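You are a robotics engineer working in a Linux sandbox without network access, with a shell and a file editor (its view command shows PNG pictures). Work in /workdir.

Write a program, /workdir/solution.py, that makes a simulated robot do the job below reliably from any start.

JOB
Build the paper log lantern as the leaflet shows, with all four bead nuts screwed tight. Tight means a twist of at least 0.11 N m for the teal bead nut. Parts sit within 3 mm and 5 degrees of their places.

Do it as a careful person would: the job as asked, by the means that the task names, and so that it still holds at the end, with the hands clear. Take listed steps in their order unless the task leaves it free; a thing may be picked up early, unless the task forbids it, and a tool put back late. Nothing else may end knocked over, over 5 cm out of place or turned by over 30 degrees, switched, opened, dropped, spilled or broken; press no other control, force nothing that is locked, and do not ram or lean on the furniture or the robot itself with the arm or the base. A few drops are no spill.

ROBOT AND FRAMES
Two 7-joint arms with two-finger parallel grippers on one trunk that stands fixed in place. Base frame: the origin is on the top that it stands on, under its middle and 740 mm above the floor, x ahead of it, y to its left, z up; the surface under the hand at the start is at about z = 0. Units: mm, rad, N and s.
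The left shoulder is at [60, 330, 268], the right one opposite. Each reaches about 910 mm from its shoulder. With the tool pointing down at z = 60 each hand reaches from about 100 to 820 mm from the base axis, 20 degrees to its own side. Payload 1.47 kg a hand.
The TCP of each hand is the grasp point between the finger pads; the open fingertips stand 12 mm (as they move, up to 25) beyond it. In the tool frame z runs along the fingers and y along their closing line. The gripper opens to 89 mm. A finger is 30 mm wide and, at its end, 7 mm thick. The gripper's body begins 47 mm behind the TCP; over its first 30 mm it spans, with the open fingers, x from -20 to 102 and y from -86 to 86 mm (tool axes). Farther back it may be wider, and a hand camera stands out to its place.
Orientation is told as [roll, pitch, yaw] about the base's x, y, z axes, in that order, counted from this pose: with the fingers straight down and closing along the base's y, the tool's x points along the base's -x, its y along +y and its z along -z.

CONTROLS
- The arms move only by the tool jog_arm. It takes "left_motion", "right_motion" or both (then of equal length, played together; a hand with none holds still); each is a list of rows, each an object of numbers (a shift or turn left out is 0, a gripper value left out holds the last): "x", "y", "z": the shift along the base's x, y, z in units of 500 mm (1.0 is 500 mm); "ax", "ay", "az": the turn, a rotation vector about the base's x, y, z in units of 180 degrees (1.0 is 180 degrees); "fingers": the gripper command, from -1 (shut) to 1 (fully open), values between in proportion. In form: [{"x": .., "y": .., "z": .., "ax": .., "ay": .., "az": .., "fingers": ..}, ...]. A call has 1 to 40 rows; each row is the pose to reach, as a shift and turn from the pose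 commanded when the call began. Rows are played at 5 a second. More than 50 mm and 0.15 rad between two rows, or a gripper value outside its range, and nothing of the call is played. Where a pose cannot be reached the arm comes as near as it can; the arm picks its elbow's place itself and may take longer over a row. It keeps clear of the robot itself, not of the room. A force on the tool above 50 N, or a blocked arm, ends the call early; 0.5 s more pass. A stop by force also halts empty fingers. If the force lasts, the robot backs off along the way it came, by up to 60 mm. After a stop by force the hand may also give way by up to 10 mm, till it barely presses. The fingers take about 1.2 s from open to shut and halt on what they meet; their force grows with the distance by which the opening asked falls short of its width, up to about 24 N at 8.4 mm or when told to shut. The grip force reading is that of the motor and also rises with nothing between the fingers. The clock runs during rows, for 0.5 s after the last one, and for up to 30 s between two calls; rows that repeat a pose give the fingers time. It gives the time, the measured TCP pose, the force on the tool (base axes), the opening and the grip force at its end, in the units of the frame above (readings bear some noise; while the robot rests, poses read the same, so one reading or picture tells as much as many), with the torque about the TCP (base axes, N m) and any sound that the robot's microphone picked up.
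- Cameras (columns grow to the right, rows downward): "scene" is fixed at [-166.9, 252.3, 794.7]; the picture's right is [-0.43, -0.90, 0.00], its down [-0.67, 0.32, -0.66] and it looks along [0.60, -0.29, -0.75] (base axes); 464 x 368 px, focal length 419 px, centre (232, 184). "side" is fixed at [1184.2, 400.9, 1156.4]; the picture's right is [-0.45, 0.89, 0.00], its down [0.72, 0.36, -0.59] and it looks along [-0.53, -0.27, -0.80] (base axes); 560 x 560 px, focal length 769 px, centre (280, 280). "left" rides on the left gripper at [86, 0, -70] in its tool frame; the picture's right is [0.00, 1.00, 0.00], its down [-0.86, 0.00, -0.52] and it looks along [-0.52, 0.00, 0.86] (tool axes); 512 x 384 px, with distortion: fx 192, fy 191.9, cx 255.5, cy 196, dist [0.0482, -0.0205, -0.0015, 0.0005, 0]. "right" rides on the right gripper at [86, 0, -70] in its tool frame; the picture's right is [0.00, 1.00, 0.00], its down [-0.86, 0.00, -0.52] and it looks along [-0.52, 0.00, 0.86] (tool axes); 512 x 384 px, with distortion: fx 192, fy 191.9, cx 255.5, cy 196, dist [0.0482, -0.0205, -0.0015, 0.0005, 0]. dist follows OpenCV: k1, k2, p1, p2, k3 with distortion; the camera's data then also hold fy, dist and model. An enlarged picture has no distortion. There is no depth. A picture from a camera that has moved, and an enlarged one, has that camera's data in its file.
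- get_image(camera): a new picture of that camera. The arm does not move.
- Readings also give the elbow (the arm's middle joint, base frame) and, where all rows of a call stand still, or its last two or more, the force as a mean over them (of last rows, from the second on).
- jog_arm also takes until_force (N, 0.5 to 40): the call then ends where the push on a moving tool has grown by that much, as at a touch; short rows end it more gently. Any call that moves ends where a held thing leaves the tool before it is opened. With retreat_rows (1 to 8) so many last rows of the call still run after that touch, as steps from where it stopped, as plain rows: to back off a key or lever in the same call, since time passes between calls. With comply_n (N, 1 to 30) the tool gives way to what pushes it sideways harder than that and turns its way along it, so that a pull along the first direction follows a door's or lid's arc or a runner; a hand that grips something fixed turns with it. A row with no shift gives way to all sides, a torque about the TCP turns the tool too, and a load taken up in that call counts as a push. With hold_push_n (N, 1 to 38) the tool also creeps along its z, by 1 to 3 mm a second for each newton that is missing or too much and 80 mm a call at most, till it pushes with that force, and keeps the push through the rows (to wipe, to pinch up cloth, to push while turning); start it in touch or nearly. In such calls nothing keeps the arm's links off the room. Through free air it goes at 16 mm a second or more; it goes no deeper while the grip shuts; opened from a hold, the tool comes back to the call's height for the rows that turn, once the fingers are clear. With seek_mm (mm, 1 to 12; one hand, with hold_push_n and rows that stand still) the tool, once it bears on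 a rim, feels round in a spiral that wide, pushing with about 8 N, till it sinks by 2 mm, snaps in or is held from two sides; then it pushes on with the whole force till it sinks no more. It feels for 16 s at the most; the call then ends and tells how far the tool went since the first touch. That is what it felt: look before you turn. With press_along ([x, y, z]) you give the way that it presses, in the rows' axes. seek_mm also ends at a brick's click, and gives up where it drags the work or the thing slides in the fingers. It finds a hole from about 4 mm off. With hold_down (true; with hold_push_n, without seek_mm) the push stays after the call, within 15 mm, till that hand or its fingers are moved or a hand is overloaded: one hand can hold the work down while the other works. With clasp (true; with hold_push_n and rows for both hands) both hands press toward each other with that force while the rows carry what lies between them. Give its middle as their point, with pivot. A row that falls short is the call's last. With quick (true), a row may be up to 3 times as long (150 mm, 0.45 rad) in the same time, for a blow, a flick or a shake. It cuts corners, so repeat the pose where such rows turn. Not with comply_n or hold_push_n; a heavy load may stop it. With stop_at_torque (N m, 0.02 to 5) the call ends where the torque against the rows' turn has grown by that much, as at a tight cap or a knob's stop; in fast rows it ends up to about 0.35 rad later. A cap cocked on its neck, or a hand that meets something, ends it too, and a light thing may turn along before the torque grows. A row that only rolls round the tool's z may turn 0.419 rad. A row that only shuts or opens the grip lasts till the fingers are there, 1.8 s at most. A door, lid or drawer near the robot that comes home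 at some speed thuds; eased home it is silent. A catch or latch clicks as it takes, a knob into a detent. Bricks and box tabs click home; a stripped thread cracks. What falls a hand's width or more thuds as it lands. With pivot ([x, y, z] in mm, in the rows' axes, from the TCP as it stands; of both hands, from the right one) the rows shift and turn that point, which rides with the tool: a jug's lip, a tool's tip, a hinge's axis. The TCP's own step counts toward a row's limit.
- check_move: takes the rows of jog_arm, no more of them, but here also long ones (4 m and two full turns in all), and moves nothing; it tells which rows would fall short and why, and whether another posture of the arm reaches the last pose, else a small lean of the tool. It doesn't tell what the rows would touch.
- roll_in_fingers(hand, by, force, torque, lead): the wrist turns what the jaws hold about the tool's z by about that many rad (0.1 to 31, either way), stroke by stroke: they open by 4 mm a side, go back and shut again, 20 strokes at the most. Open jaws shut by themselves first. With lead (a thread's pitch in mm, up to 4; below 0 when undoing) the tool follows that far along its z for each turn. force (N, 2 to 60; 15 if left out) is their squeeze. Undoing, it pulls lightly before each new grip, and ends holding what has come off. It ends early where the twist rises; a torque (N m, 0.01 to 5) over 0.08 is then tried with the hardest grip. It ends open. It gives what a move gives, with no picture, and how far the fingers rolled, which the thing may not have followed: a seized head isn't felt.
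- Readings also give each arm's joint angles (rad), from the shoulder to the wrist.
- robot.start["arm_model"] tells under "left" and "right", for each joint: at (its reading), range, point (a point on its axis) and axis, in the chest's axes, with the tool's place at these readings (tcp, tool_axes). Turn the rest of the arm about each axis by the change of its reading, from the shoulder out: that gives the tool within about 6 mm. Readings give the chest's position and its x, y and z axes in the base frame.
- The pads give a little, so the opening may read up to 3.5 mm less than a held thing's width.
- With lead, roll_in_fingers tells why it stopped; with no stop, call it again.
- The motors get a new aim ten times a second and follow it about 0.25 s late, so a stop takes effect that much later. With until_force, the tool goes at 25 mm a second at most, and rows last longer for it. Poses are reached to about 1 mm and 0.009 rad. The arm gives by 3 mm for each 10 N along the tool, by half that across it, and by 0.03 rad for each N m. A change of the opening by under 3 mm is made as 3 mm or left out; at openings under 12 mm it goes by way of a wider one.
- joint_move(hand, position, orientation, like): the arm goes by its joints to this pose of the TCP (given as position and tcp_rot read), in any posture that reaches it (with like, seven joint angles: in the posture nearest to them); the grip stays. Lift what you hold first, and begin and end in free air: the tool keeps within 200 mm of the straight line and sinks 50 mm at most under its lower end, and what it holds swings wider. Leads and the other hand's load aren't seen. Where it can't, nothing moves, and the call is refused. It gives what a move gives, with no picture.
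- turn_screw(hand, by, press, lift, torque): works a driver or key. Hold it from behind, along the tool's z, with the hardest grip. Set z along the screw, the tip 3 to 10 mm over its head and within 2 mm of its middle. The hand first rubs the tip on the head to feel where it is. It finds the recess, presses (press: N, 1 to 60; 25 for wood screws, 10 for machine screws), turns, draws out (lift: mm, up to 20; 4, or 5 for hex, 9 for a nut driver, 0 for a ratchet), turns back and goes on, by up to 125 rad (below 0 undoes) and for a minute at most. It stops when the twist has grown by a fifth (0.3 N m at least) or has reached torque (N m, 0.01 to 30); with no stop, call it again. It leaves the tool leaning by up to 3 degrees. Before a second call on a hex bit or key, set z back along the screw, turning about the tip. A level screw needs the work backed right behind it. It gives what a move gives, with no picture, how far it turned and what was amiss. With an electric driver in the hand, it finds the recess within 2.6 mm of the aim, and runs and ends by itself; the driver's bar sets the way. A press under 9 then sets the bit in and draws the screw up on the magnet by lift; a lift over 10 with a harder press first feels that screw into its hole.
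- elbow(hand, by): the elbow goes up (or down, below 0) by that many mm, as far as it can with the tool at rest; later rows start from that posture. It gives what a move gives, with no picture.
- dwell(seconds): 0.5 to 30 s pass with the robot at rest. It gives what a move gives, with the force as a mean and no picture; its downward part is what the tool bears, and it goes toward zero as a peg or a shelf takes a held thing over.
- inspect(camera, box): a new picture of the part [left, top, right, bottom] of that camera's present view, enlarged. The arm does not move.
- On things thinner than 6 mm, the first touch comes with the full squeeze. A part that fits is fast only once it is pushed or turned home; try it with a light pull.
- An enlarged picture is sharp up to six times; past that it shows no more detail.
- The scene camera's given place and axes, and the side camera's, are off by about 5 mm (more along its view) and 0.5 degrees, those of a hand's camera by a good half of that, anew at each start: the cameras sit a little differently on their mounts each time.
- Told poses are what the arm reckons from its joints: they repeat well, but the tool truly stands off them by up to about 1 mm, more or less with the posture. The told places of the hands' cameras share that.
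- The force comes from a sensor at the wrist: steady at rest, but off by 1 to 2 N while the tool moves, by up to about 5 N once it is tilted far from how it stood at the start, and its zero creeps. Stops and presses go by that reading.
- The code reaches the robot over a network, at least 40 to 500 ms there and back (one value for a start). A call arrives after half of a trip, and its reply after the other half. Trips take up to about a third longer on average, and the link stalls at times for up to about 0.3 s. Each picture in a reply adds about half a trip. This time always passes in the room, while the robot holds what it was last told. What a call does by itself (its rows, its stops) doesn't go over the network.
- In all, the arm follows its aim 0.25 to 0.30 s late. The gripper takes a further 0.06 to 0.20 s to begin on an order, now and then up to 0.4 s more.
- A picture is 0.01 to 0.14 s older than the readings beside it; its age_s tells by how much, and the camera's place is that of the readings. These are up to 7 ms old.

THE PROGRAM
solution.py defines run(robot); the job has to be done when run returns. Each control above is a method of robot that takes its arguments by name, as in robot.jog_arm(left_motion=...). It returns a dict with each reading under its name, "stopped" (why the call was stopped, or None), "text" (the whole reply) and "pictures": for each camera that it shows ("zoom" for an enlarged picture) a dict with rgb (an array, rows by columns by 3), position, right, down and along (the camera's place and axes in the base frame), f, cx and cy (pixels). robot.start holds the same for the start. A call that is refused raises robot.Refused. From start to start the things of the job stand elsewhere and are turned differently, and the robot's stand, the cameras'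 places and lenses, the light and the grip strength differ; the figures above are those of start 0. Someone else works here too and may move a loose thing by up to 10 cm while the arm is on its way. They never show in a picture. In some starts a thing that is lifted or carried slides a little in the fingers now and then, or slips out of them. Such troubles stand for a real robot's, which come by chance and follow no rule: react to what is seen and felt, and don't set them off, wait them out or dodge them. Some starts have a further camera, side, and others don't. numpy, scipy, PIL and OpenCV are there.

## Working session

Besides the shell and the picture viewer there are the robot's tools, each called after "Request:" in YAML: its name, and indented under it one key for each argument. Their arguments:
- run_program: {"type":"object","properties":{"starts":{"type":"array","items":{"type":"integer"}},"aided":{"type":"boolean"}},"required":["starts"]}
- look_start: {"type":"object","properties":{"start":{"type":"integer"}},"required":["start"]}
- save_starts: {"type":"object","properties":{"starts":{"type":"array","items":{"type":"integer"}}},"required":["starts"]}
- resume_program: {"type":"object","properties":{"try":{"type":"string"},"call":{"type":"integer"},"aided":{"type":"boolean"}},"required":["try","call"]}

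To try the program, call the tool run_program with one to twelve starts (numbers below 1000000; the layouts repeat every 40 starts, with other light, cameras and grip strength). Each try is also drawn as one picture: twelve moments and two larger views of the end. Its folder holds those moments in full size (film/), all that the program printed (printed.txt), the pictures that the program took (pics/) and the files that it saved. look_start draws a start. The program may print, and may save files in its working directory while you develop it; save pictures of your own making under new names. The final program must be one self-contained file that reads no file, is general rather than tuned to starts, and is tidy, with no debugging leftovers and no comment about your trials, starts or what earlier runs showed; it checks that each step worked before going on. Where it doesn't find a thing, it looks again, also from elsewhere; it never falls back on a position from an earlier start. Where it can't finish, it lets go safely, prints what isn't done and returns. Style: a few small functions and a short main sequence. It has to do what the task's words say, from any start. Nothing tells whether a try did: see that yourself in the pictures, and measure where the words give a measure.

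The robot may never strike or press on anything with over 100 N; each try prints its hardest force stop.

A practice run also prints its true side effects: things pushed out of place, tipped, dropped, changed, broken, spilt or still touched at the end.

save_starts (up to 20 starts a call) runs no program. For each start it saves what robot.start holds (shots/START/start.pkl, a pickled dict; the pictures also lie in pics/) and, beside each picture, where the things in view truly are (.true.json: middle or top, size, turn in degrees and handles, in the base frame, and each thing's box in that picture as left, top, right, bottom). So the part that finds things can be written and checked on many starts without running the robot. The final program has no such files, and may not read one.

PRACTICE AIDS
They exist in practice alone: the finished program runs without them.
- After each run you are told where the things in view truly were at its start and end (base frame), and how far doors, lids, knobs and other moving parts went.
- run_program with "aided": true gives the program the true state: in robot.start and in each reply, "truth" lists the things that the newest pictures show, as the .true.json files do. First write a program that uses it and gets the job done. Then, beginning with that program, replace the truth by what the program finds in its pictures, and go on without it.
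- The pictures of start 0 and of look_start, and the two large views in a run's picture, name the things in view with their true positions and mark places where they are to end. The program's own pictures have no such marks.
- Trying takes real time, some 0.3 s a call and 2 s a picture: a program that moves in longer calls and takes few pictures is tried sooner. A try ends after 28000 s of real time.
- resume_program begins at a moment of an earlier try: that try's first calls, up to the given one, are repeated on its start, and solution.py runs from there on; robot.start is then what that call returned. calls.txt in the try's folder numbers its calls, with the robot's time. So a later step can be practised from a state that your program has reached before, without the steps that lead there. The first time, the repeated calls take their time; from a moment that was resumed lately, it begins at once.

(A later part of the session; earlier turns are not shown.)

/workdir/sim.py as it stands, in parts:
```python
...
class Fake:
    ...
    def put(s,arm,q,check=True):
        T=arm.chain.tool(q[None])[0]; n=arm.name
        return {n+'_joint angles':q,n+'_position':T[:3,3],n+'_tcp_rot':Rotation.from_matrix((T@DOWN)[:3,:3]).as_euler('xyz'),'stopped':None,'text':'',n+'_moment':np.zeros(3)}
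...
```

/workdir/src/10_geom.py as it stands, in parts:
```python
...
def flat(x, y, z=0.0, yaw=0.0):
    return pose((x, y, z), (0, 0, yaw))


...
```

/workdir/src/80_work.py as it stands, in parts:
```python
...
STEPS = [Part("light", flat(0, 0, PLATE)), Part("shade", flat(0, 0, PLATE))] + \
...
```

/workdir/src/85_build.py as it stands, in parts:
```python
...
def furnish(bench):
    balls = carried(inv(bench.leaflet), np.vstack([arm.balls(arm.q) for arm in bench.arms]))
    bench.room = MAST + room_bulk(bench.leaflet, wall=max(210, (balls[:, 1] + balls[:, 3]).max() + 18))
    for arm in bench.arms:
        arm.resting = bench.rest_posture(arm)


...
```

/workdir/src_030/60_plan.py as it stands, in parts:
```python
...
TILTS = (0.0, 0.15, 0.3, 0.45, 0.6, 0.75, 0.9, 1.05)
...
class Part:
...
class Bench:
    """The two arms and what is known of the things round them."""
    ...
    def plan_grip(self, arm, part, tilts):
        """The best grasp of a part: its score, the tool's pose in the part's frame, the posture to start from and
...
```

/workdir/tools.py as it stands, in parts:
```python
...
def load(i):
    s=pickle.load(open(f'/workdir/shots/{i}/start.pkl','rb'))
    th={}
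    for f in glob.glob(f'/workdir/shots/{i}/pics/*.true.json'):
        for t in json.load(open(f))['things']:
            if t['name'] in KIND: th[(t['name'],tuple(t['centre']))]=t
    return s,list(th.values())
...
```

View /tmp/a.png

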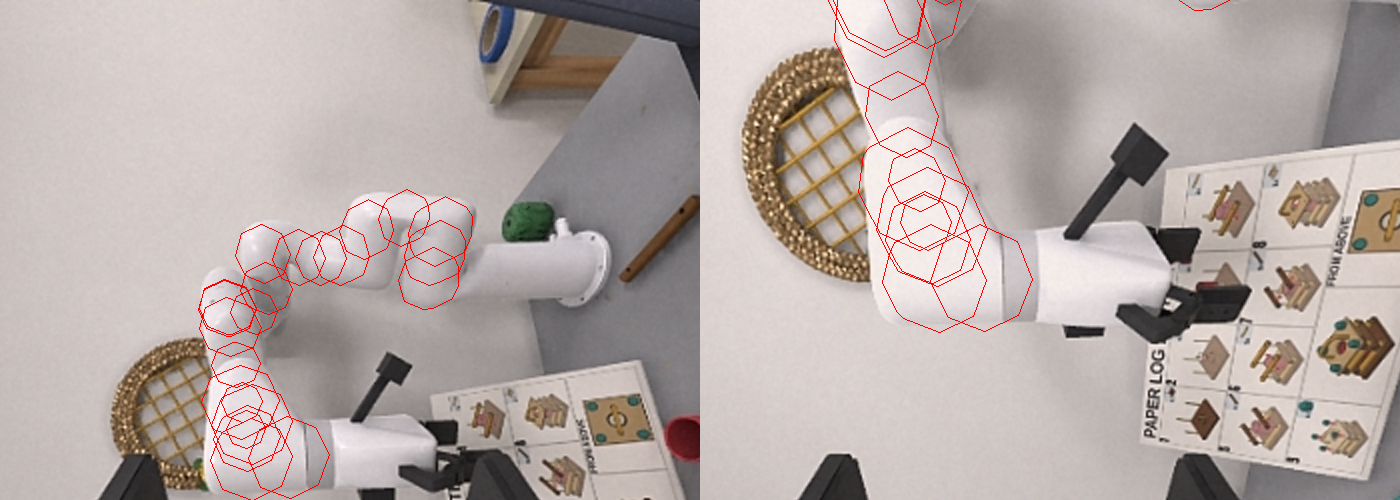

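```bash
cd /workdir && cat > t38.py <<'E'
from sim import *
s,th=load(33); f=Fake(s); b=f.b=Bench(f); b.leaflet=L[33]; furnish(b)
b.base=Part('base',flat(451,522,0,np.radians(157))); b.built=STEPS[:14]
for a in b.arms: b.readings.update(f.put(a,a.resting)); a.aim=a.tool
print(b.arms[0].chain.limits[6])
for yaw in range(0,360,15):
    p=Part('nut',flat(480,340,0,np.radians(yaw)),1.57); b.loose=[p]
    print(yaw,[(lambda r:r and (round(float(r[0]),1),round(float(r[2][6]),1),r[3]))(b.plan_grip(a,p,TILTS)) for a in b.arms],end='; ')
E
python t38.py; echo; n=$(grep -n "TROUBLE" runs/034_start179/trace.txt | head -1 | cut -d: -f1); sed -n "$((n-24)),$((n+16))p" runs/034_start179/trace.txt | cut -c1-200 | sed 's/F=.*w=/w=/'
```

```text
[-3.05433  3.05433]
0 [(15.6, -1.0, 0.0), (13.8, 2.3, 0.0)]; 15 [(15.6, -0.8, 0.0), None]; 30 [(15.7, -0.7, 0.0), None]; 45 [(15.7, -0.5, 0.0), None]; 60 [(15.7, -0.4, 0.0), None]; 75 [(15.7, -0.2, 0.0), None]; 90 [(15.8, -0.0, 0.0), None]; 105 [(15.8, 0.2, 0.0), None]; 120 [(15.7, 0.3, 0.0), None]; 135 [(15.7, 0.5, 0.0), None]; 150 [(15.7, 0.6, 0.0), None]; 165 [(8.5, 1.3, 0.0), None]; 180 [None, None]; 195 [None, None]; 210 [(11.7, 1.9, 0.0), None]; 225 [(15.5, 1.6, 0.0), None]; 240 [(15.2, 2.1, 0.0), None]; 255 [(13.7, 2.7, 0.0), None]; 270 [None, None]; 285 [(13.7, -2.8, 0.0), (12.4, -2.1, 0.0)]; 300 [(13.8, -2.3, 0.0), (14.2, -2.4, 0.0)]; 315 [(15.4, -1.7, 0.0), (13.1, -2.8, 0.0)]; 330 [(15.5, -1.4, 0.0), None]; 345 [(15.6, -1.1, 0.0), (13.9, 2.7, 0.0)]; 
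  #35 locate brown share=0.92 at [405.5 126.3  30. ] yaw=90.2 moved [ 0.57 -0.08 -0.  ] [0.  0.  0.1]
   CONFIRM brown 0 0.92 0.6
  [325.9] l jog_arm 2 rows to [0. 0. 0.] f=None  ->  p=[452.9, 126.2, 190.2] r=[0.002, -0.002, 1.564] w=29.1/0.0 
  [327.4] l joint_move   ->  p=[499.7, 125.3, 189.9] r=[0.003, -0.002, 1.571] w=28.8/0.0 
  [328.5] l jog_arm 2 rows to [-47.   -0.1   0. ] f=None  ->  p=[452.6, 125.2, 190.2] r=[-0.002, -0.002, 1.571] w=28.8/0.0 
  #36 locate base share=0.83 at [452.6 125.8   0. ] yaw=0.3 moved [ 0.19 -0.1   0.  ] [-0.   0.   0.2]
  #37 locate brown share=0.41 at [501.9 123.3  30. ] yaw=87.9 moved [-2.62 -2.59  0.  ] [-0.  -0.  -2.1]
   CONFIRM brown 0 0.41 3.7
  [332.2] l joint_move   ->  p=[472.8, 477.6, 267.3] r=[-0.002, 0.0, 2.763] w=28.8/0.0 
  [334.9] l joint_move   ->  p=[223.3, 714.9, 344.7] r=[0.002, -0.001, -2.332] w=28.8/0.1 
  [337.5] l joint_move   ->  p=[-97.4, 675.7, 420.1] r=[0.0, 0.002, -1.145] w=29.1/0.0 
  [356.0] l joint_move   ->  p=[228.5, 723.2, 428.4] r=[0.0, 0.005, -1.177] w=28.8/0.2 
  [357.8] l joint_move   ->  p=[508.7, 483.2, 429.1] r=[0.0, 0.007, -1.208] w=29.1/0.2 
  [360.4] l joint_move   ->  p=[515.4, 79.8, 420.0] r=[0.0, 0.0, -1.241] w=29.1/0.1 
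FETCH brown left [286.  36.] 0.0 8
  [392.2] l jog_arm 2 rows to [0. 0. 0.] f=None  ->  p=[515.5, 79.8, 419.9] r=[0.0, 0.0, -1.241] w=29.1/0.0 
  [396.9] l joint_move   ->  p=[279.5, 80.5, 176.4] r=[0.0, 0.001, -1.44] w=28.8/0.1 
  [401.7] l jog_arm 2 rows to [0. 0. 0.] f=None  ->  p=[280.1, 80.3, 176.7] r=[0.0, 0.001, -1.44] w=29.1/0.0 
  [403.3] l jog_arm 4 rows to [ -0.  -3. -80.] f=None  ->  p=[280.6, 78.2, 95.9] r=[-0.002, 0.003, -1.44] w=28.8/0.1 
  #38 locate brown share=1.00 at [286.3  35.1  -0. ] yaw=96.6 moved [ 2.08 -0.55 -0.  ] [-0.  -0.  -0.9]
  [404.9] l jog_arm 2 rows to [  1.    2.2 -30. ] f=None  ->  p=[281.0, 79.4, 66.7] r=[-0.003, 0.005, -1.452] w=28.8/0.0 
  [407.9] l jog_arm 11 rows to [  0.   0. -40.] f=None {'until_force': 5} ->  p=[280.9, 79.4, 26.9] r=[-0.002, 0.003, -1.452] w=28.8/0.0 
  [409.4] l jog_arm 2 rows to [0. 0. 0.] f=None  ->  p=[280.8, 79.5, 26.8] r=[-0.001, 0.003, -1.461] w=8.0/0.0 
  [411.2] l jog_arm 2 rows to [0. 0. 0.] f=None  ->  p=[280.8, 79.5, 26.8] r=[-0.002, 0.003, -1.452] w=28.0/0.0 
TROUBLE the fingers did not shut on the brown log
   TRUTH [('tern base', [453.0, 126.0, 48.0], 180.0, 0), ('ard shade', [454.0, 126.0, 44.0], 76.0, 0), ('paper log', [453.0, 173.0, 22.0], 0.0, 0), ('paper log', [332.0, 9.0, 8.0], -92.0, 0), ('paper 
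  [415.6] l jog_arm 17 rows to [  0.   -0.  163.5] f=None  ->  p=[280.9, 79.6, 189.9] r=[0.002, 0.0, -1.458] w=28.0/0.1 
FETCH brown left [286.27766253  35.13003998] 0.0 8
  [439.9] l jog_arm 2 rows to [0. 0. 0.] f=None  ->  p=[280.8, 79.7, 189.6] r=[0.0, 0.0, -1.458] w=28.0/0.0 
  [443.1] l joint_move   ->  p=[281.0, 79.7, 176.3] r=[0.0, 0.002, -1.458] w=28.0/0.2 
  [449.1] l joint_move   ->  p=[357.7, 146.5, 157.9] r=[-0.209, -0.567, -1.456] w=28.0/0.0 
  [453.8] l jog_arm 2 rows to [0. 0. 0.] f=None  ->  p=[357.4, 146.2, 158.1] r=[-0.208, -0.566, -1.457] w=28.0/0.0 
  [455.4] l jog_arm 4 rows to [-11.7 -43.6 -66. ] f=None  ->  p=[345.3, 102.9, 92.2] r=[-0.21, -0.566, -1.457] w=28.0/0.1 
  #39 locate brown share=0.89 at [332.2   8.9  -0. ] yaw=88.7 moved [-3.08 -1.24 -0.  ] [-0.  -0.  -1.3]
  [457.1] l jog_arm 2 rows to [ -1.5 -19.7 -24.8] f=None  ->  p=[343.9, 83.0, 67.1] r=[-0.208, -0.566, -1.478] w=28.0/0.0 
  [459.9] l jog_arm 10 rows to [ -6.3 -21.7 -33. ] f=None {'until_force': 5} ->  p=[338.6, 62.4, 34.9] r=[-0.204, -0.567, -1.475] w=28.0/0.6 
  [461.6] l jog_arm 2 rows to [0. 0. 0.] f=None  ->  p=[338.5, 62.3, 34.9] r=[-0.204, -0.567, -1.484] w=18.9/25.5 
  [464.5] l jog_arm 11 rows to [ 23.8  81.3 123.8] f=None  ->  p=[362.1, 143.3, 158.8] r=[-0.204, -0.567, -1.484] w=18.9/25.3 
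  [466.0] l joint_move   ->  p=[326.9, 71.0, 160.0] r=[-0.206, -0.565, -1.735] w=18.9/25.9 
  [467.2] l joint_move   ->  p=[272.6, 6.2, 159.0] r=[-0.208, -0.567, -1.979] w=18.9/25.4 
  [472.3] l jog_arm 11 rows to [-43.9 -43.9 -90.8] f=None {'until_force': 6} ->  p=[229.4, -37.3, 68.1] r=[-0.211, -0.567, -1.978] w=18.9/25.9 
```

```bash
cd /workdir && n=$(grep -n "TROUBLE" runs/034_start79/trace.txt | head -1 | cut -d: -f1); sed -n "$((n-8)),$((n+12))p" runs/034_start79/trace.txt | cut -c1-330 | sed 's/M=.*w=/w=/'; n=$(grep -n "TROUBLE" runs/034_start179/trace.txt | sed -n 2p | cut -d: -f1); sed -n "$((n-9)),$((n+3))p" runs/034_start179/trace.txt | cut -c1-200 | sed 's/M=.*w=/w=/'
```

```text
FETCH brown right [269.  82.] 0.0 1
  [498.6] r jog_arm 2 rows to [0. 0. 0.] f=None  ->  p=[434.7, 52.1, 189.7] r=[-0.002, -0.004, -0.391] F=[-0.1, 0.5, -0.3] w=28.9/0.0 
  [501.6] r joint_move   ->  p=[268.7, 82.0, 176.3] r=[0.002, -0.002, -1.569] F=[0.2, -0.2, -0.4] w=28.9/0.0 
  [504.3] r jog_arm 2 rows to [0. 0. 0.] f=None  ->  p=[269.1, 82.0, 176.4] r=[0.002, -0.002, -1.568] F=[0.2, -0.3, -0.3] w=28.9/0.1 
  [505.9] r jog_arm 4 rows to [  0.   0. -80.] f=None  ->  p=[269.0, 81.8, 96.0] r=[0.0, -0.002, -1.568] F=[0.5, 0.0, -0.4] w=28.9/0.0 
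  #52 locate brown share=1.00 at [268.   82.6  -0. ] yaw=90.5 moved [ 0.63  0.99 -0.  ] [-0.  -0.   0.5]
  [507.6] r jog_arm 2 rows to [ -1.    0.6 -30. ] f=None  ->  p=[268.4, 82.9, 66.9] r=[0.0, -0.002, -1.559] F=[0.2, 0.4, -0.1] w=28.9/0.0 
  [510.9] r jog_arm 11 rows to [  0.   0. -40.] f=None {'until_force': 5} -> stopped in row 11 (right hand): the force on the tool changed by as much as was asked; the commanded pose now lies on the row's line, as far along as the tool got p=[268.9, 83.6, 30.2] r=[-0.002, -0.002, -1.559] F=[0.1, 0.5, 0.0] w=
TROUBLE the hand did not get to its place (stopped in row 11 (right hand): the force on the tool changed by as much as was asked; the commanded pose now lies on the row's line, as far along as the tool got)
   TRUTH [('tern base', [435.0, 51.0, 48.0], 157.0, 0), ('tea light', [435.0, 51.0, 32.0], 125.0, 0), ('ard shade', [436.0, 51.0, 44.0], -71.0, 0), ('paper log', [416.0, 8.0, 22.0], 157.0, 0), ('paper log', [453.0, 94.0, 54.0], -23.0, 0), ('paper log', [392.0, 69.0, 38.0], -113.0, 0), ('paper log', [230.0, 123.0, 8.0], 93.0, 0),
  [515.2] r jog_arm 16 rows to [  0.3   0.3 159.8] f=None  ->  p=[268.2, 82.4, 190.2] r=[0.0, -0.002, -1.56] F=[0.2, 0.3, -0.3] w=28.9/0.1 
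FETCH brown right [268.00545003  82.63214085] 0.0 8
  [524.0] r jog_arm 2 rows to [0. 0. 0.] f=None  ->  p=[268.2, 82.5, 190.0] r=[0.0, -0.004, -1.56] F=[0.2, 0.4, -0.4] w=28.9/0.1 
  [527.5] r joint_move   ->  p=[268.6, 37.7, 176.5] r=[0.0, -0.002, -1.56] F=[0.2, 0.2, -0.4] w=28.9/0.1 
  [532.0] r jog_arm 2 rows to [0. 0. 0.] f=None  ->  p=[268.5, 38.1, 176.6] r=[0.0, -0.004, -1.56] F=[0.2, 0.3, -0.3] w=28.9/0.0 
  [533.6] r jog_arm 4 rows to [ -0.   0. -80.] f=None  ->  p=[268.3, 37.1, 96.2] r=[-0.002, -0.003, -1.559] F=[-0.2, -0.2, -0.2] w=28.9/0.0 
  #53 locate brown share=0.86 at [268.1  82.6  -0. ] yaw=90.5 moved [ 0.   -0.06 -0.  ] [-0.  -0.  -0.1]
  [535.2] r jog_arm 2 rows to [  0.   0. -30.] f=None  ->  p=[268.3, 37.3, 66.9] r=[-0.002, -0.003, -1.559] F=[0.3, 0.3, -0.3] w=28.9/0.1 
  [538.1] r jog_arm 11 rows to [  0.   0. -40.] f=None {'until_force': 5} ->  p=[268.8, 37.8, 26.3] r=[-0.002, -0.003, -1.559] F=[0.2, 0.1, -0.6] w=28.9/0.0 
  [539.7] r jog_arm 2 rows to [0. 0. 0.] f=None  ->  p=[268.8, 37.8, 26.4] r=[-0.002, -0.001, -1.559] F=[0.5, 0.2, -0.4] w=18.0/27.0 
  [542.5] r jog_arm 10 rows to [  0.   0. 150.] f=None  ->  p=[268.1, 37.3, 176.6] r=[0.0, -0.003, -1.56] F=[0.3, 0.6, -0.5] w=18.0/26.9 
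  [1002.9] r jog_arm 3 rows to [ 0.   0.  -0.5] f=None  ->  p=[498.5, 173.6, 113.6] r=[0.003, 0.0, -0.548] F=[0.3, 1.8, 5.4] w=24.3/27.8 
   twists -0.02 5.4 [0.13, 0.17, 0.14, 0.09, 0.15, 0.33]
  [1004.9] r jog_arm 2 rows to [0. 0. 0.] f=None  ->  p=[498.5, 173.6, 113.6] r=[0.004, 0.0, -0.55] F=[-0.2, 0.4, -0.1] w=33.6/0.0 
  [1007.4] r jog_arm 9 rows to [ 0.   0.  81.6] f=None  ->  p=[498.5, 171.7, 189.4] r=[-0.002, 0.005, -0.559] F=[0.0, 0.3, -0.2] w=33.6/0.0 
  #83 locate base share=0.13 at [447.6 122.7   0. ] yaw=-1.9 moved [-4.52 -0.95  0.  ] [-0.   0.  -3.1]
  #84 locate base share=0.19 at [440.1 133.   -0. ] yaw=-7.0 moved [-11.76   9.52  -0.  ] [-0.  -0.  -8.2]
  #85 locate base share=0.23 at [458.3 135.8  -0. ] yaw=-14.1 moved [ 4.   12.98 -0.  ] [-0.   0.  -3.9]
  #86 locate base share=0.20 at [440.3 128.8   0. ] yaw=5.2 moved [-10.36   7.52   0.  ] [ 0.  -0.  -7.5]
  #87 locate base share=0.17 at [434.4 139.6   0. ] yaw=-13.2 moved [-17.4   16.23   0.  ] [  0.   -0.  -14.5]
TROUBLE the base is not where it was seen
   TRUTH [('tern base', [441.0, 139.0, 48.0], 167.0, 0), ('tea light', [441.0, 139.0, 32.0], 26.0, 0), ('ard shade', [442.0, 139.0, 44.0], 64.0, 0), ('paper log', [452.0, 184.0, 22.0], -13.0, 0), ('pa
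  [1016.9] r joint_move   ->  p=[400.0, 63.1, 420.4] r=[0.002, 0.003, -2.285] F=[-0.2, 0.4, 0.2] w=33.6/0.1 
   lantern [443. 139.] 75 0.9069948
```

```bash
cd /workdir && wc -l src/*.py && cat src/10_geom.py src/20_shapes.py src/30_fit.py
```

```text
   53 src/10_geom.py
   81 src/20_shapes.py
  143 src/30_fit.py
  107 src/35_spot.py
   74 src/40_chain.py
   95 src/45_body.py
  124 src/50_arm.py
  214 src/60_plan.py
  266 src/70_look.py
  171 src/80_work.py
  253 src/85_build.py
 1581 total
import cv2
import numpy as np
from scipy.ndimage import binary_fill_holes, percentile_filter
from scipy.optimize import least_squares
from scipy.spatial.distance import cdist
from scipy.spatial.transform import Rotation

# ---------------------------------------------------------------- poses (4 x 4, mm and rad)

DOWN = np.diag([-1.0, 1.0, -1.0, 1.0])      # the tool with its fingers straight down


def pose(position=(0, 0, 0), turn=(0, 0, 0)):
    T = np.eye(4)
    T[:3, :3], T[:3, 3] = Rotation.from_rotvec(turn).as_matrix(), position
    return T


def flat(x, y, z=0.0, yaw=0.0):
    return pose((x, y, z), (0, 0, yaw))


def shifted(T, x=0.0, y=0.0, z=0.0):
    return pose((x, y, z)) @ T


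def apply(T, points):
    return points @ np.swapaxes(T[..., :3, :3], -1, -2) + T[..., None, :3, 3]


def yaw_of(T):
    return np.arctan2(T[1, 0], T[0, 0])


def tilt_of(T):
    return np.arccos(min(1.0, abs(T[2, 2])))


def difference(A, B):
    """The shift and the turn, in base axes, that lead from pose A to pose B."""
    return B[:3, 3] - A[:3, 3], Rotation.from_matrix(B[:3, :3] @ A[:3, :3].T).as_rotvec()


def apart(A, B):
    return np.linalg.norm(A[:2, 3] - B[:2, 3])


def outside(a, b):
    """The signed distance from a corner, given the signed distances from its two sides."""
    return np.hypot(np.maximum(a, 0), np.maximum(b, 0)) + np.minimum(np.maximum(a, b), 0)


inv = np.linalg.inv


# ---------------------------------------------------------------- shapes, as convex point clouds

def ring(radius, z, x=0.0, y=0.0, n=24):
    a = np.arange(n) * 2 * np.pi / n
    return np.stack([x + radius * np.cos(a), y + radius * np.sin(a), np.full(n, float(z))], 1)


def lathe(profile, x=0.0, y=0.0, n=24):
    return np.vstack([ring(radius, z, x, y, n) for radius, z in profile])


def block(xs, ys, zs):
    return np.array([[x, y, z] for x in xs for y in ys for z in zs], float)


def bar(radius, xs, ys, zs):
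    """A bar along x with rounded edges, whose middles run through ys and zs."""
    return (block(xs, ys, zs)[:, None] + ring(radius, 0, n=20)[:, [2, 0, 1]]).reshape(-1, 3)


PITCH = 47.0        # from the middle to a rod or a hole
PLATE = 14.0        # thickness of the base
ROD_TOP = 95.0
LOG = 16.0          # height of a log
FRAME = 6.0         # thickness of the top frame
CORNERS = [(PITCH, PITCH), (-PITCH, -PITCH), (-PITCH, PITCH), (PITCH, -PITCH)]
LOG_BODY = np.vstack([bar(6.1, (-62.8, 62.8), (-2.8, 2.8), (6.1, 9.9)), bar(4.9, (-64, 64), (-2.8, 2.8), (6.1, 9.9))])
HANDLE = [bar(5.6, (-26, 26), [0], [52])] + [lathe([(5.6, FRAME), (5.6, 42)], x, n=12) for x in (-38, 38)]
RODS = [lathe([(2.6, PLATE), (2.6, ROD_TOP - 1.5), (1.8, ROD_TOP)], x, y, 16) for x, y in CORNERS]

SOLIDS = {
    "base": [np.vstack([block((-66, 66), (-66, 66), (0, PLATE - 1)), block((-65, 65), (-65, 65), [PLATE])])] + RODS,
    "frame": [block((-64, 64), (-64, 64), (0, FRAME))] + HANDLE,
    "shade": [lathe([(27, 0), (27, 59)], n=48)],
    "gold": [LOG_BODY],
    "brown": [LOG_BODY],
    "light": [lathe([(19, 0), (19, 15.7)]), lathe([(2.2, 16), (4.6, 22.7), (0.5, 35)], n=12)],
    "nut": [lathe([(12.6, 0), (12.6, 13), (11.7, 15), (9.9, 18), (6.5, 20.5), (2, 22)])],
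}
HOLES = [ring(3.55, LOG - 0.4, x) for x in (-PITCH, PITCH)]
MARKS = {
    "base": [ring(23.6, PLATE + 3)],
    "frame": [ring(3.7, FRAME, x, y) for x, y in CORNERS] + [ring(22, FRAME)],
    "shade": [ring(23.9, 59, n=48)],
    "gold": HOLES,
    "brown": HOLES,
    "light": [],
    "nut": [],
}
ROLLS = {"light": (1.57, 2.34), "shade": (1.57,), "nut": (1.57, 2.18)}     # how a round part can lie after a fall


def middle_of(kind):
    return (SOLIDS[kind][0].min(0) + SOLIDS[kind][0].max(0)) / 2


def lying(kind, roll):
    """The pose of a part that lies rolled about its x, with its middle over the origin."""
    T = pose(turn=(roll, 0, 0))
    return shifted(T, 0, -(T[:3, :3] @ middle_of(kind))[1], -apply(T, np.vstack(SOLIDS[kind]))[:, 2].min())


def tip_depth(opening):
    """How far the fingertips stand beyond the TCP."""
    return np.sqrt(55.0 ** 2 - (opening / 2 - 8.5) ** 2) - 30.0


def finger_boxes(opening):
    """Pad, backing, knuckle and link of both fingers, as x, y and z spans in the tool frame."""
    y, tip = opening / 2, tip_depth(opening)
    one = [((-16, 16), (y, y + 7), (tip - 39, tip)),
           ((-8, 8), (y, y + 14), (tip - 45, tip - 8)),
           ((-14, 14), (y + 2, y + 19), (tip - 72, tip - 39)),
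           ((-8, 8), (y + 15, y + 36), (tip - 80, tip - 48)),
           ((-8, 8), (y + 25, y + 48), (tip - 100, tip - 58))]
    return one + [(xs, (-ys[1], -ys[0]), zs) for xs, ys, zs in one]


PALM = ((-21, 30), (-52, 52), (-75, -47))


# ---------------------------------------------------------------- pictures and edge fitting

class View:
    """A picture with its camera. mount corrects the told place of the camera, in the camera's own frame."""

    def __init__(self, picture, mount=np.eye(4)):
        self.rgb = picture["rgb"]
        self.focal = np.array([picture["f"], picture.get("fy", picture["f"])])
        self.centre = np.array([picture["cx"], picture["cy"]])
        self.dist = picture.get("dist")
        self.told = np.eye(4)
        self.told[:3] = np.stack([picture[k] for k in ("right", "down", "along", "position")], 1)
        self.mount = mount
        self.hiding = []        # convex clouds that stand in front of everything
        self.others = []        # convex clouds that hide what is lower than they are

    @property
    def camera(self):
        return self.told @ self.mount

    def project(self, points, camera=None):
        camera = self.camera if camera is None else camera
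        local = (points - camera[:3, 3]) @ camera[:3, :3]
        xy = local[..., :2] / np.maximum(local[..., 2:], 1.0)
        if self.dist is not None:
            k1, k2, p1, p2, k3 = self.dist
            x, y, r2 = xy[..., 0], xy[..., 1], np.minimum((xy ** 2).sum(-1), 3.2)
            gain = 1 + r2 * (k1 + r2 * (k2 + r2 * k3))
            xy = np.stack([x * gain + p2 * r2, y * gain + p1 * r2], -1) + \
                2 * xy * np.clip(p1 * y + p2 * x, -0.02, 0.02)[..., None]
        return np.clip(xy * self.focal + self.centre, -9000, 9000)

    def contains(self, uv, border=1):
        return ((uv > border) & (uv < np.array(self.rgb.shape[1::-1]) - 1 - border)).all(-1)

    def sample(self, image, uv):
        return cv2.remap(image, uv.astype(np.float32), None, cv2.INTER_LINEAR)

    def cover(self, clouds, grow=2):
        """A picture of the greatest height of the clouds that cover each pixel, grown or shrunk by some pixels."""
        heights = np.full(self.rgb.shape[:2], -99, np.float32)
        for cloud in sorted(clouds, key=lambda c: c[:, 2].max()):
            hull = cv2.convexHull(self.project(cloud).round().astype(np.int32))
            cv2.fillConvexPoly(heights, hull, float(cloud[:, 2].max()))
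        return (cv2.dilate if grow > 0 else cv2.erode)(heights, np.ones((2 * abs(grow) + 1,) * 2))


def outline(view, cloud, T, count):
    """Points of a convex cloud (own frame) along its outline in the view, with the outward normals there."""
    uv = view.project(apply(T, cloud))
    loop = cv2.convexHull(uv.astype(np.float32), returnPoints=False).ravel()
    loop = np.r_[loop, loop[0]]
    steps = np.diff(uv[loop], axis=0)
    along = np.r_[0, np.cumsum(np.linalg.norm(np.diff(cloud[loop], axis=0), axis=1))]
    at = (np.arange(count) + 0.5) * along[-1] / count
    points = np.stack([np.interp(at, along, cloud[loop, k]) for k in range(3)], 1)
    normals = steps[np.searchsorted(along, at) - 1][:, ::-1] * (1, -1)
    return points, normals / (np.linalg.norm(normals, axis=1, keepdims=True) + 1e-9)


def edge_profiles(view, pieces, T, reach):
    """For the visible outline points: the strength of a colour edge at each distance (mm) across the outline."""
    points, normals = map(np.vstack, zip(*[outline(view, piece, T, 48) for piece in pieces]))
    world = apply(T, points[None])[0]
    uv = view.project(world)
    seen = view.contains(uv, 4)
    u, v = np.where(seen[:, None], uv, 0).round().astype(int).T
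    seen &= view.cover(view.hiding, 3)[v, u] < -90
    for clouds, grow in ((view.others, 2), ([apply(T, piece) for piece in pieces], -3)):
        seen &= view.cover(clouds, grow)[v, u] < world[:, 2] + 3
    points, normals, world, uv = points[seen], normals[seen], world[seen], uv[seen]
    scale = view.focal[0] / ((world - view.camera[:3, 3]) @ view.camera[:3, 2])
    offsets = np.arange(-reach - 0.4, reach + 0.5, 0.2)
    if not len(points):
        return points, normals, uv, scale, np.zeros((0, len(offsets) - 4))
    colour = 1.6 * np.log(cv2.GaussianBlur(view.rgb.astype(np.float32), (0, 0), 0.8) + 120)
    colour = 2.5 * colour - 1.5 * colour.mean(2, keepdims=True)
    strip = view.sample(colour, uv[:, None] + (scale[:, None] * offsets)[..., None] * normals[:, None])
    strength = np.linalg.norm(strip[:, 4:] + strip[:, 3:-1] - strip[:, 1:-3] - strip[:, :-4], axis=2)
    return points, normals, uv, scale, strength * np.maximum(1, 5 / scale)[:, None]


def search_edges(view, pieces, T, reach, turn):
    """The level shift and turn of the pose that puts most of the outline on edges."""
    points, normals, uv, scale, strength = edge_profiles(view, pieces, T, 2 * reach)
    if len(points) < 10:
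        return T
    strength = cv2.blur(strength / (strength + 0.3), (3, 1))
    units = [shifted(T, x=1), shifted(T, y=1), T @ flat(0, 0, 0, 0.01)]
    slopes = np.stack([((view.project(apply(U, points)) - uv) * normals).sum(1) / scale for U in units])
    line = np.linspace(-reach, reach, int(3 * reach) | 1)
    grid = block(line, line, np.linspace(-turn, turn, int(turn * 200) | 1) * 100 * (turn > 0))
    index = np.clip(((grid @ slopes + 2 * reach) / 0.2).round().astype(int), 0, strength.shape[1] - 1)
    x, y, yaw = grid[strength[np.arange(len(points)), index].sum(1).argmax()]
    return shifted(T, x, y) @ flat(0, 0, 0, yaw / 100)


def match_edges(view, pieces, T, reach):
    """The clearest edge near each outline point, and the share of points that have one."""
    points, normals, uv, scale, strength = edge_profiles(view, pieces, T, reach)
    offsets = np.arange(strength.shape[1]) * 0.2 - reach
    peaks = (strength[:, 1:-1] >= strength[:, :-2]) & (strength[:, 1:-1] >= strength[:, 2:])
    best = (peaks * (strength * np.exp(-0.5 * (offsets / reach) ** 2))[:, 1:-1]).argmax(1) + 1
    before, peak, after = (strength[np.arange(len(best)), best + k] for k in (-1, 0, 1))
    good = (peak > 0.12) & (peak >= before) & (peak >= after)
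    found = offsets[best] + 0.1 * (after - before) / (2 * peak - before - after + 1e-6)
    uv = uv + (found * scale)[:, None] * normals
    return points[good], normals[good] / scale[good, None], uv[good], len(points)


def fit(views, pieces, starts, spread, mount_spread=(), windows=(2.5, 1.5, 1.2)):
    """Fit the pose of a shape to the edges in the views, and the camera's mount too if it has a spread.
    starts tells where each view shows the shape; spread, how far it may be from there along and about its axes.
    Gives the pose and the share of the outline that lies on edges."""
    spread, first, first_mount = np.r_[spread, mount_spread], starts[0], views[0].mount
    x = np.zeros(len(spread))

    def unpack(x):
        step = np.r_[x * spread, np.zeros(6)]
        return first @ pose(step[:3], step[3:6]), first_mount @ pose(step[6:9], step[9:12])

    def misses(x):
        T, mount = unpack(x)
        return np.concatenate([((view.project(apply(T, points), view.told @ mount) - uv) * normals).sum(1)
                               for view, (points, normals, uv, _) in zip(views, matches)])

    for window in windows:
        matches = [match_edges(view, pieces, start, window) for view, start in zip(views, starts)]
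        for _ in range(3):
            weights = 1 / np.hypot(window / 5, misses(x)) / 2
            x = least_squares(lambda x: np.r_[misses(x) * weights, x], x, method="lm", max_nfev=60).x
        T, mount = unpack(x)
        starts = [T] * len(views)
        for view in views:
            view.mount = mount
    return T, (np.abs(misses(x)) < 0.5).sum() / max(20, sum(match[3] for match in matches))


LYING = (5, 5, 0.01, 1e-4, 1e-4, 0.1)       # spread of a part that lies flat on something
ROUND = (5, 5, 0.01, 1e-4, 1e-4, 1e-4)
MOUNT = (3, 3, 3, 0.008, 0.008, 0.008)
```

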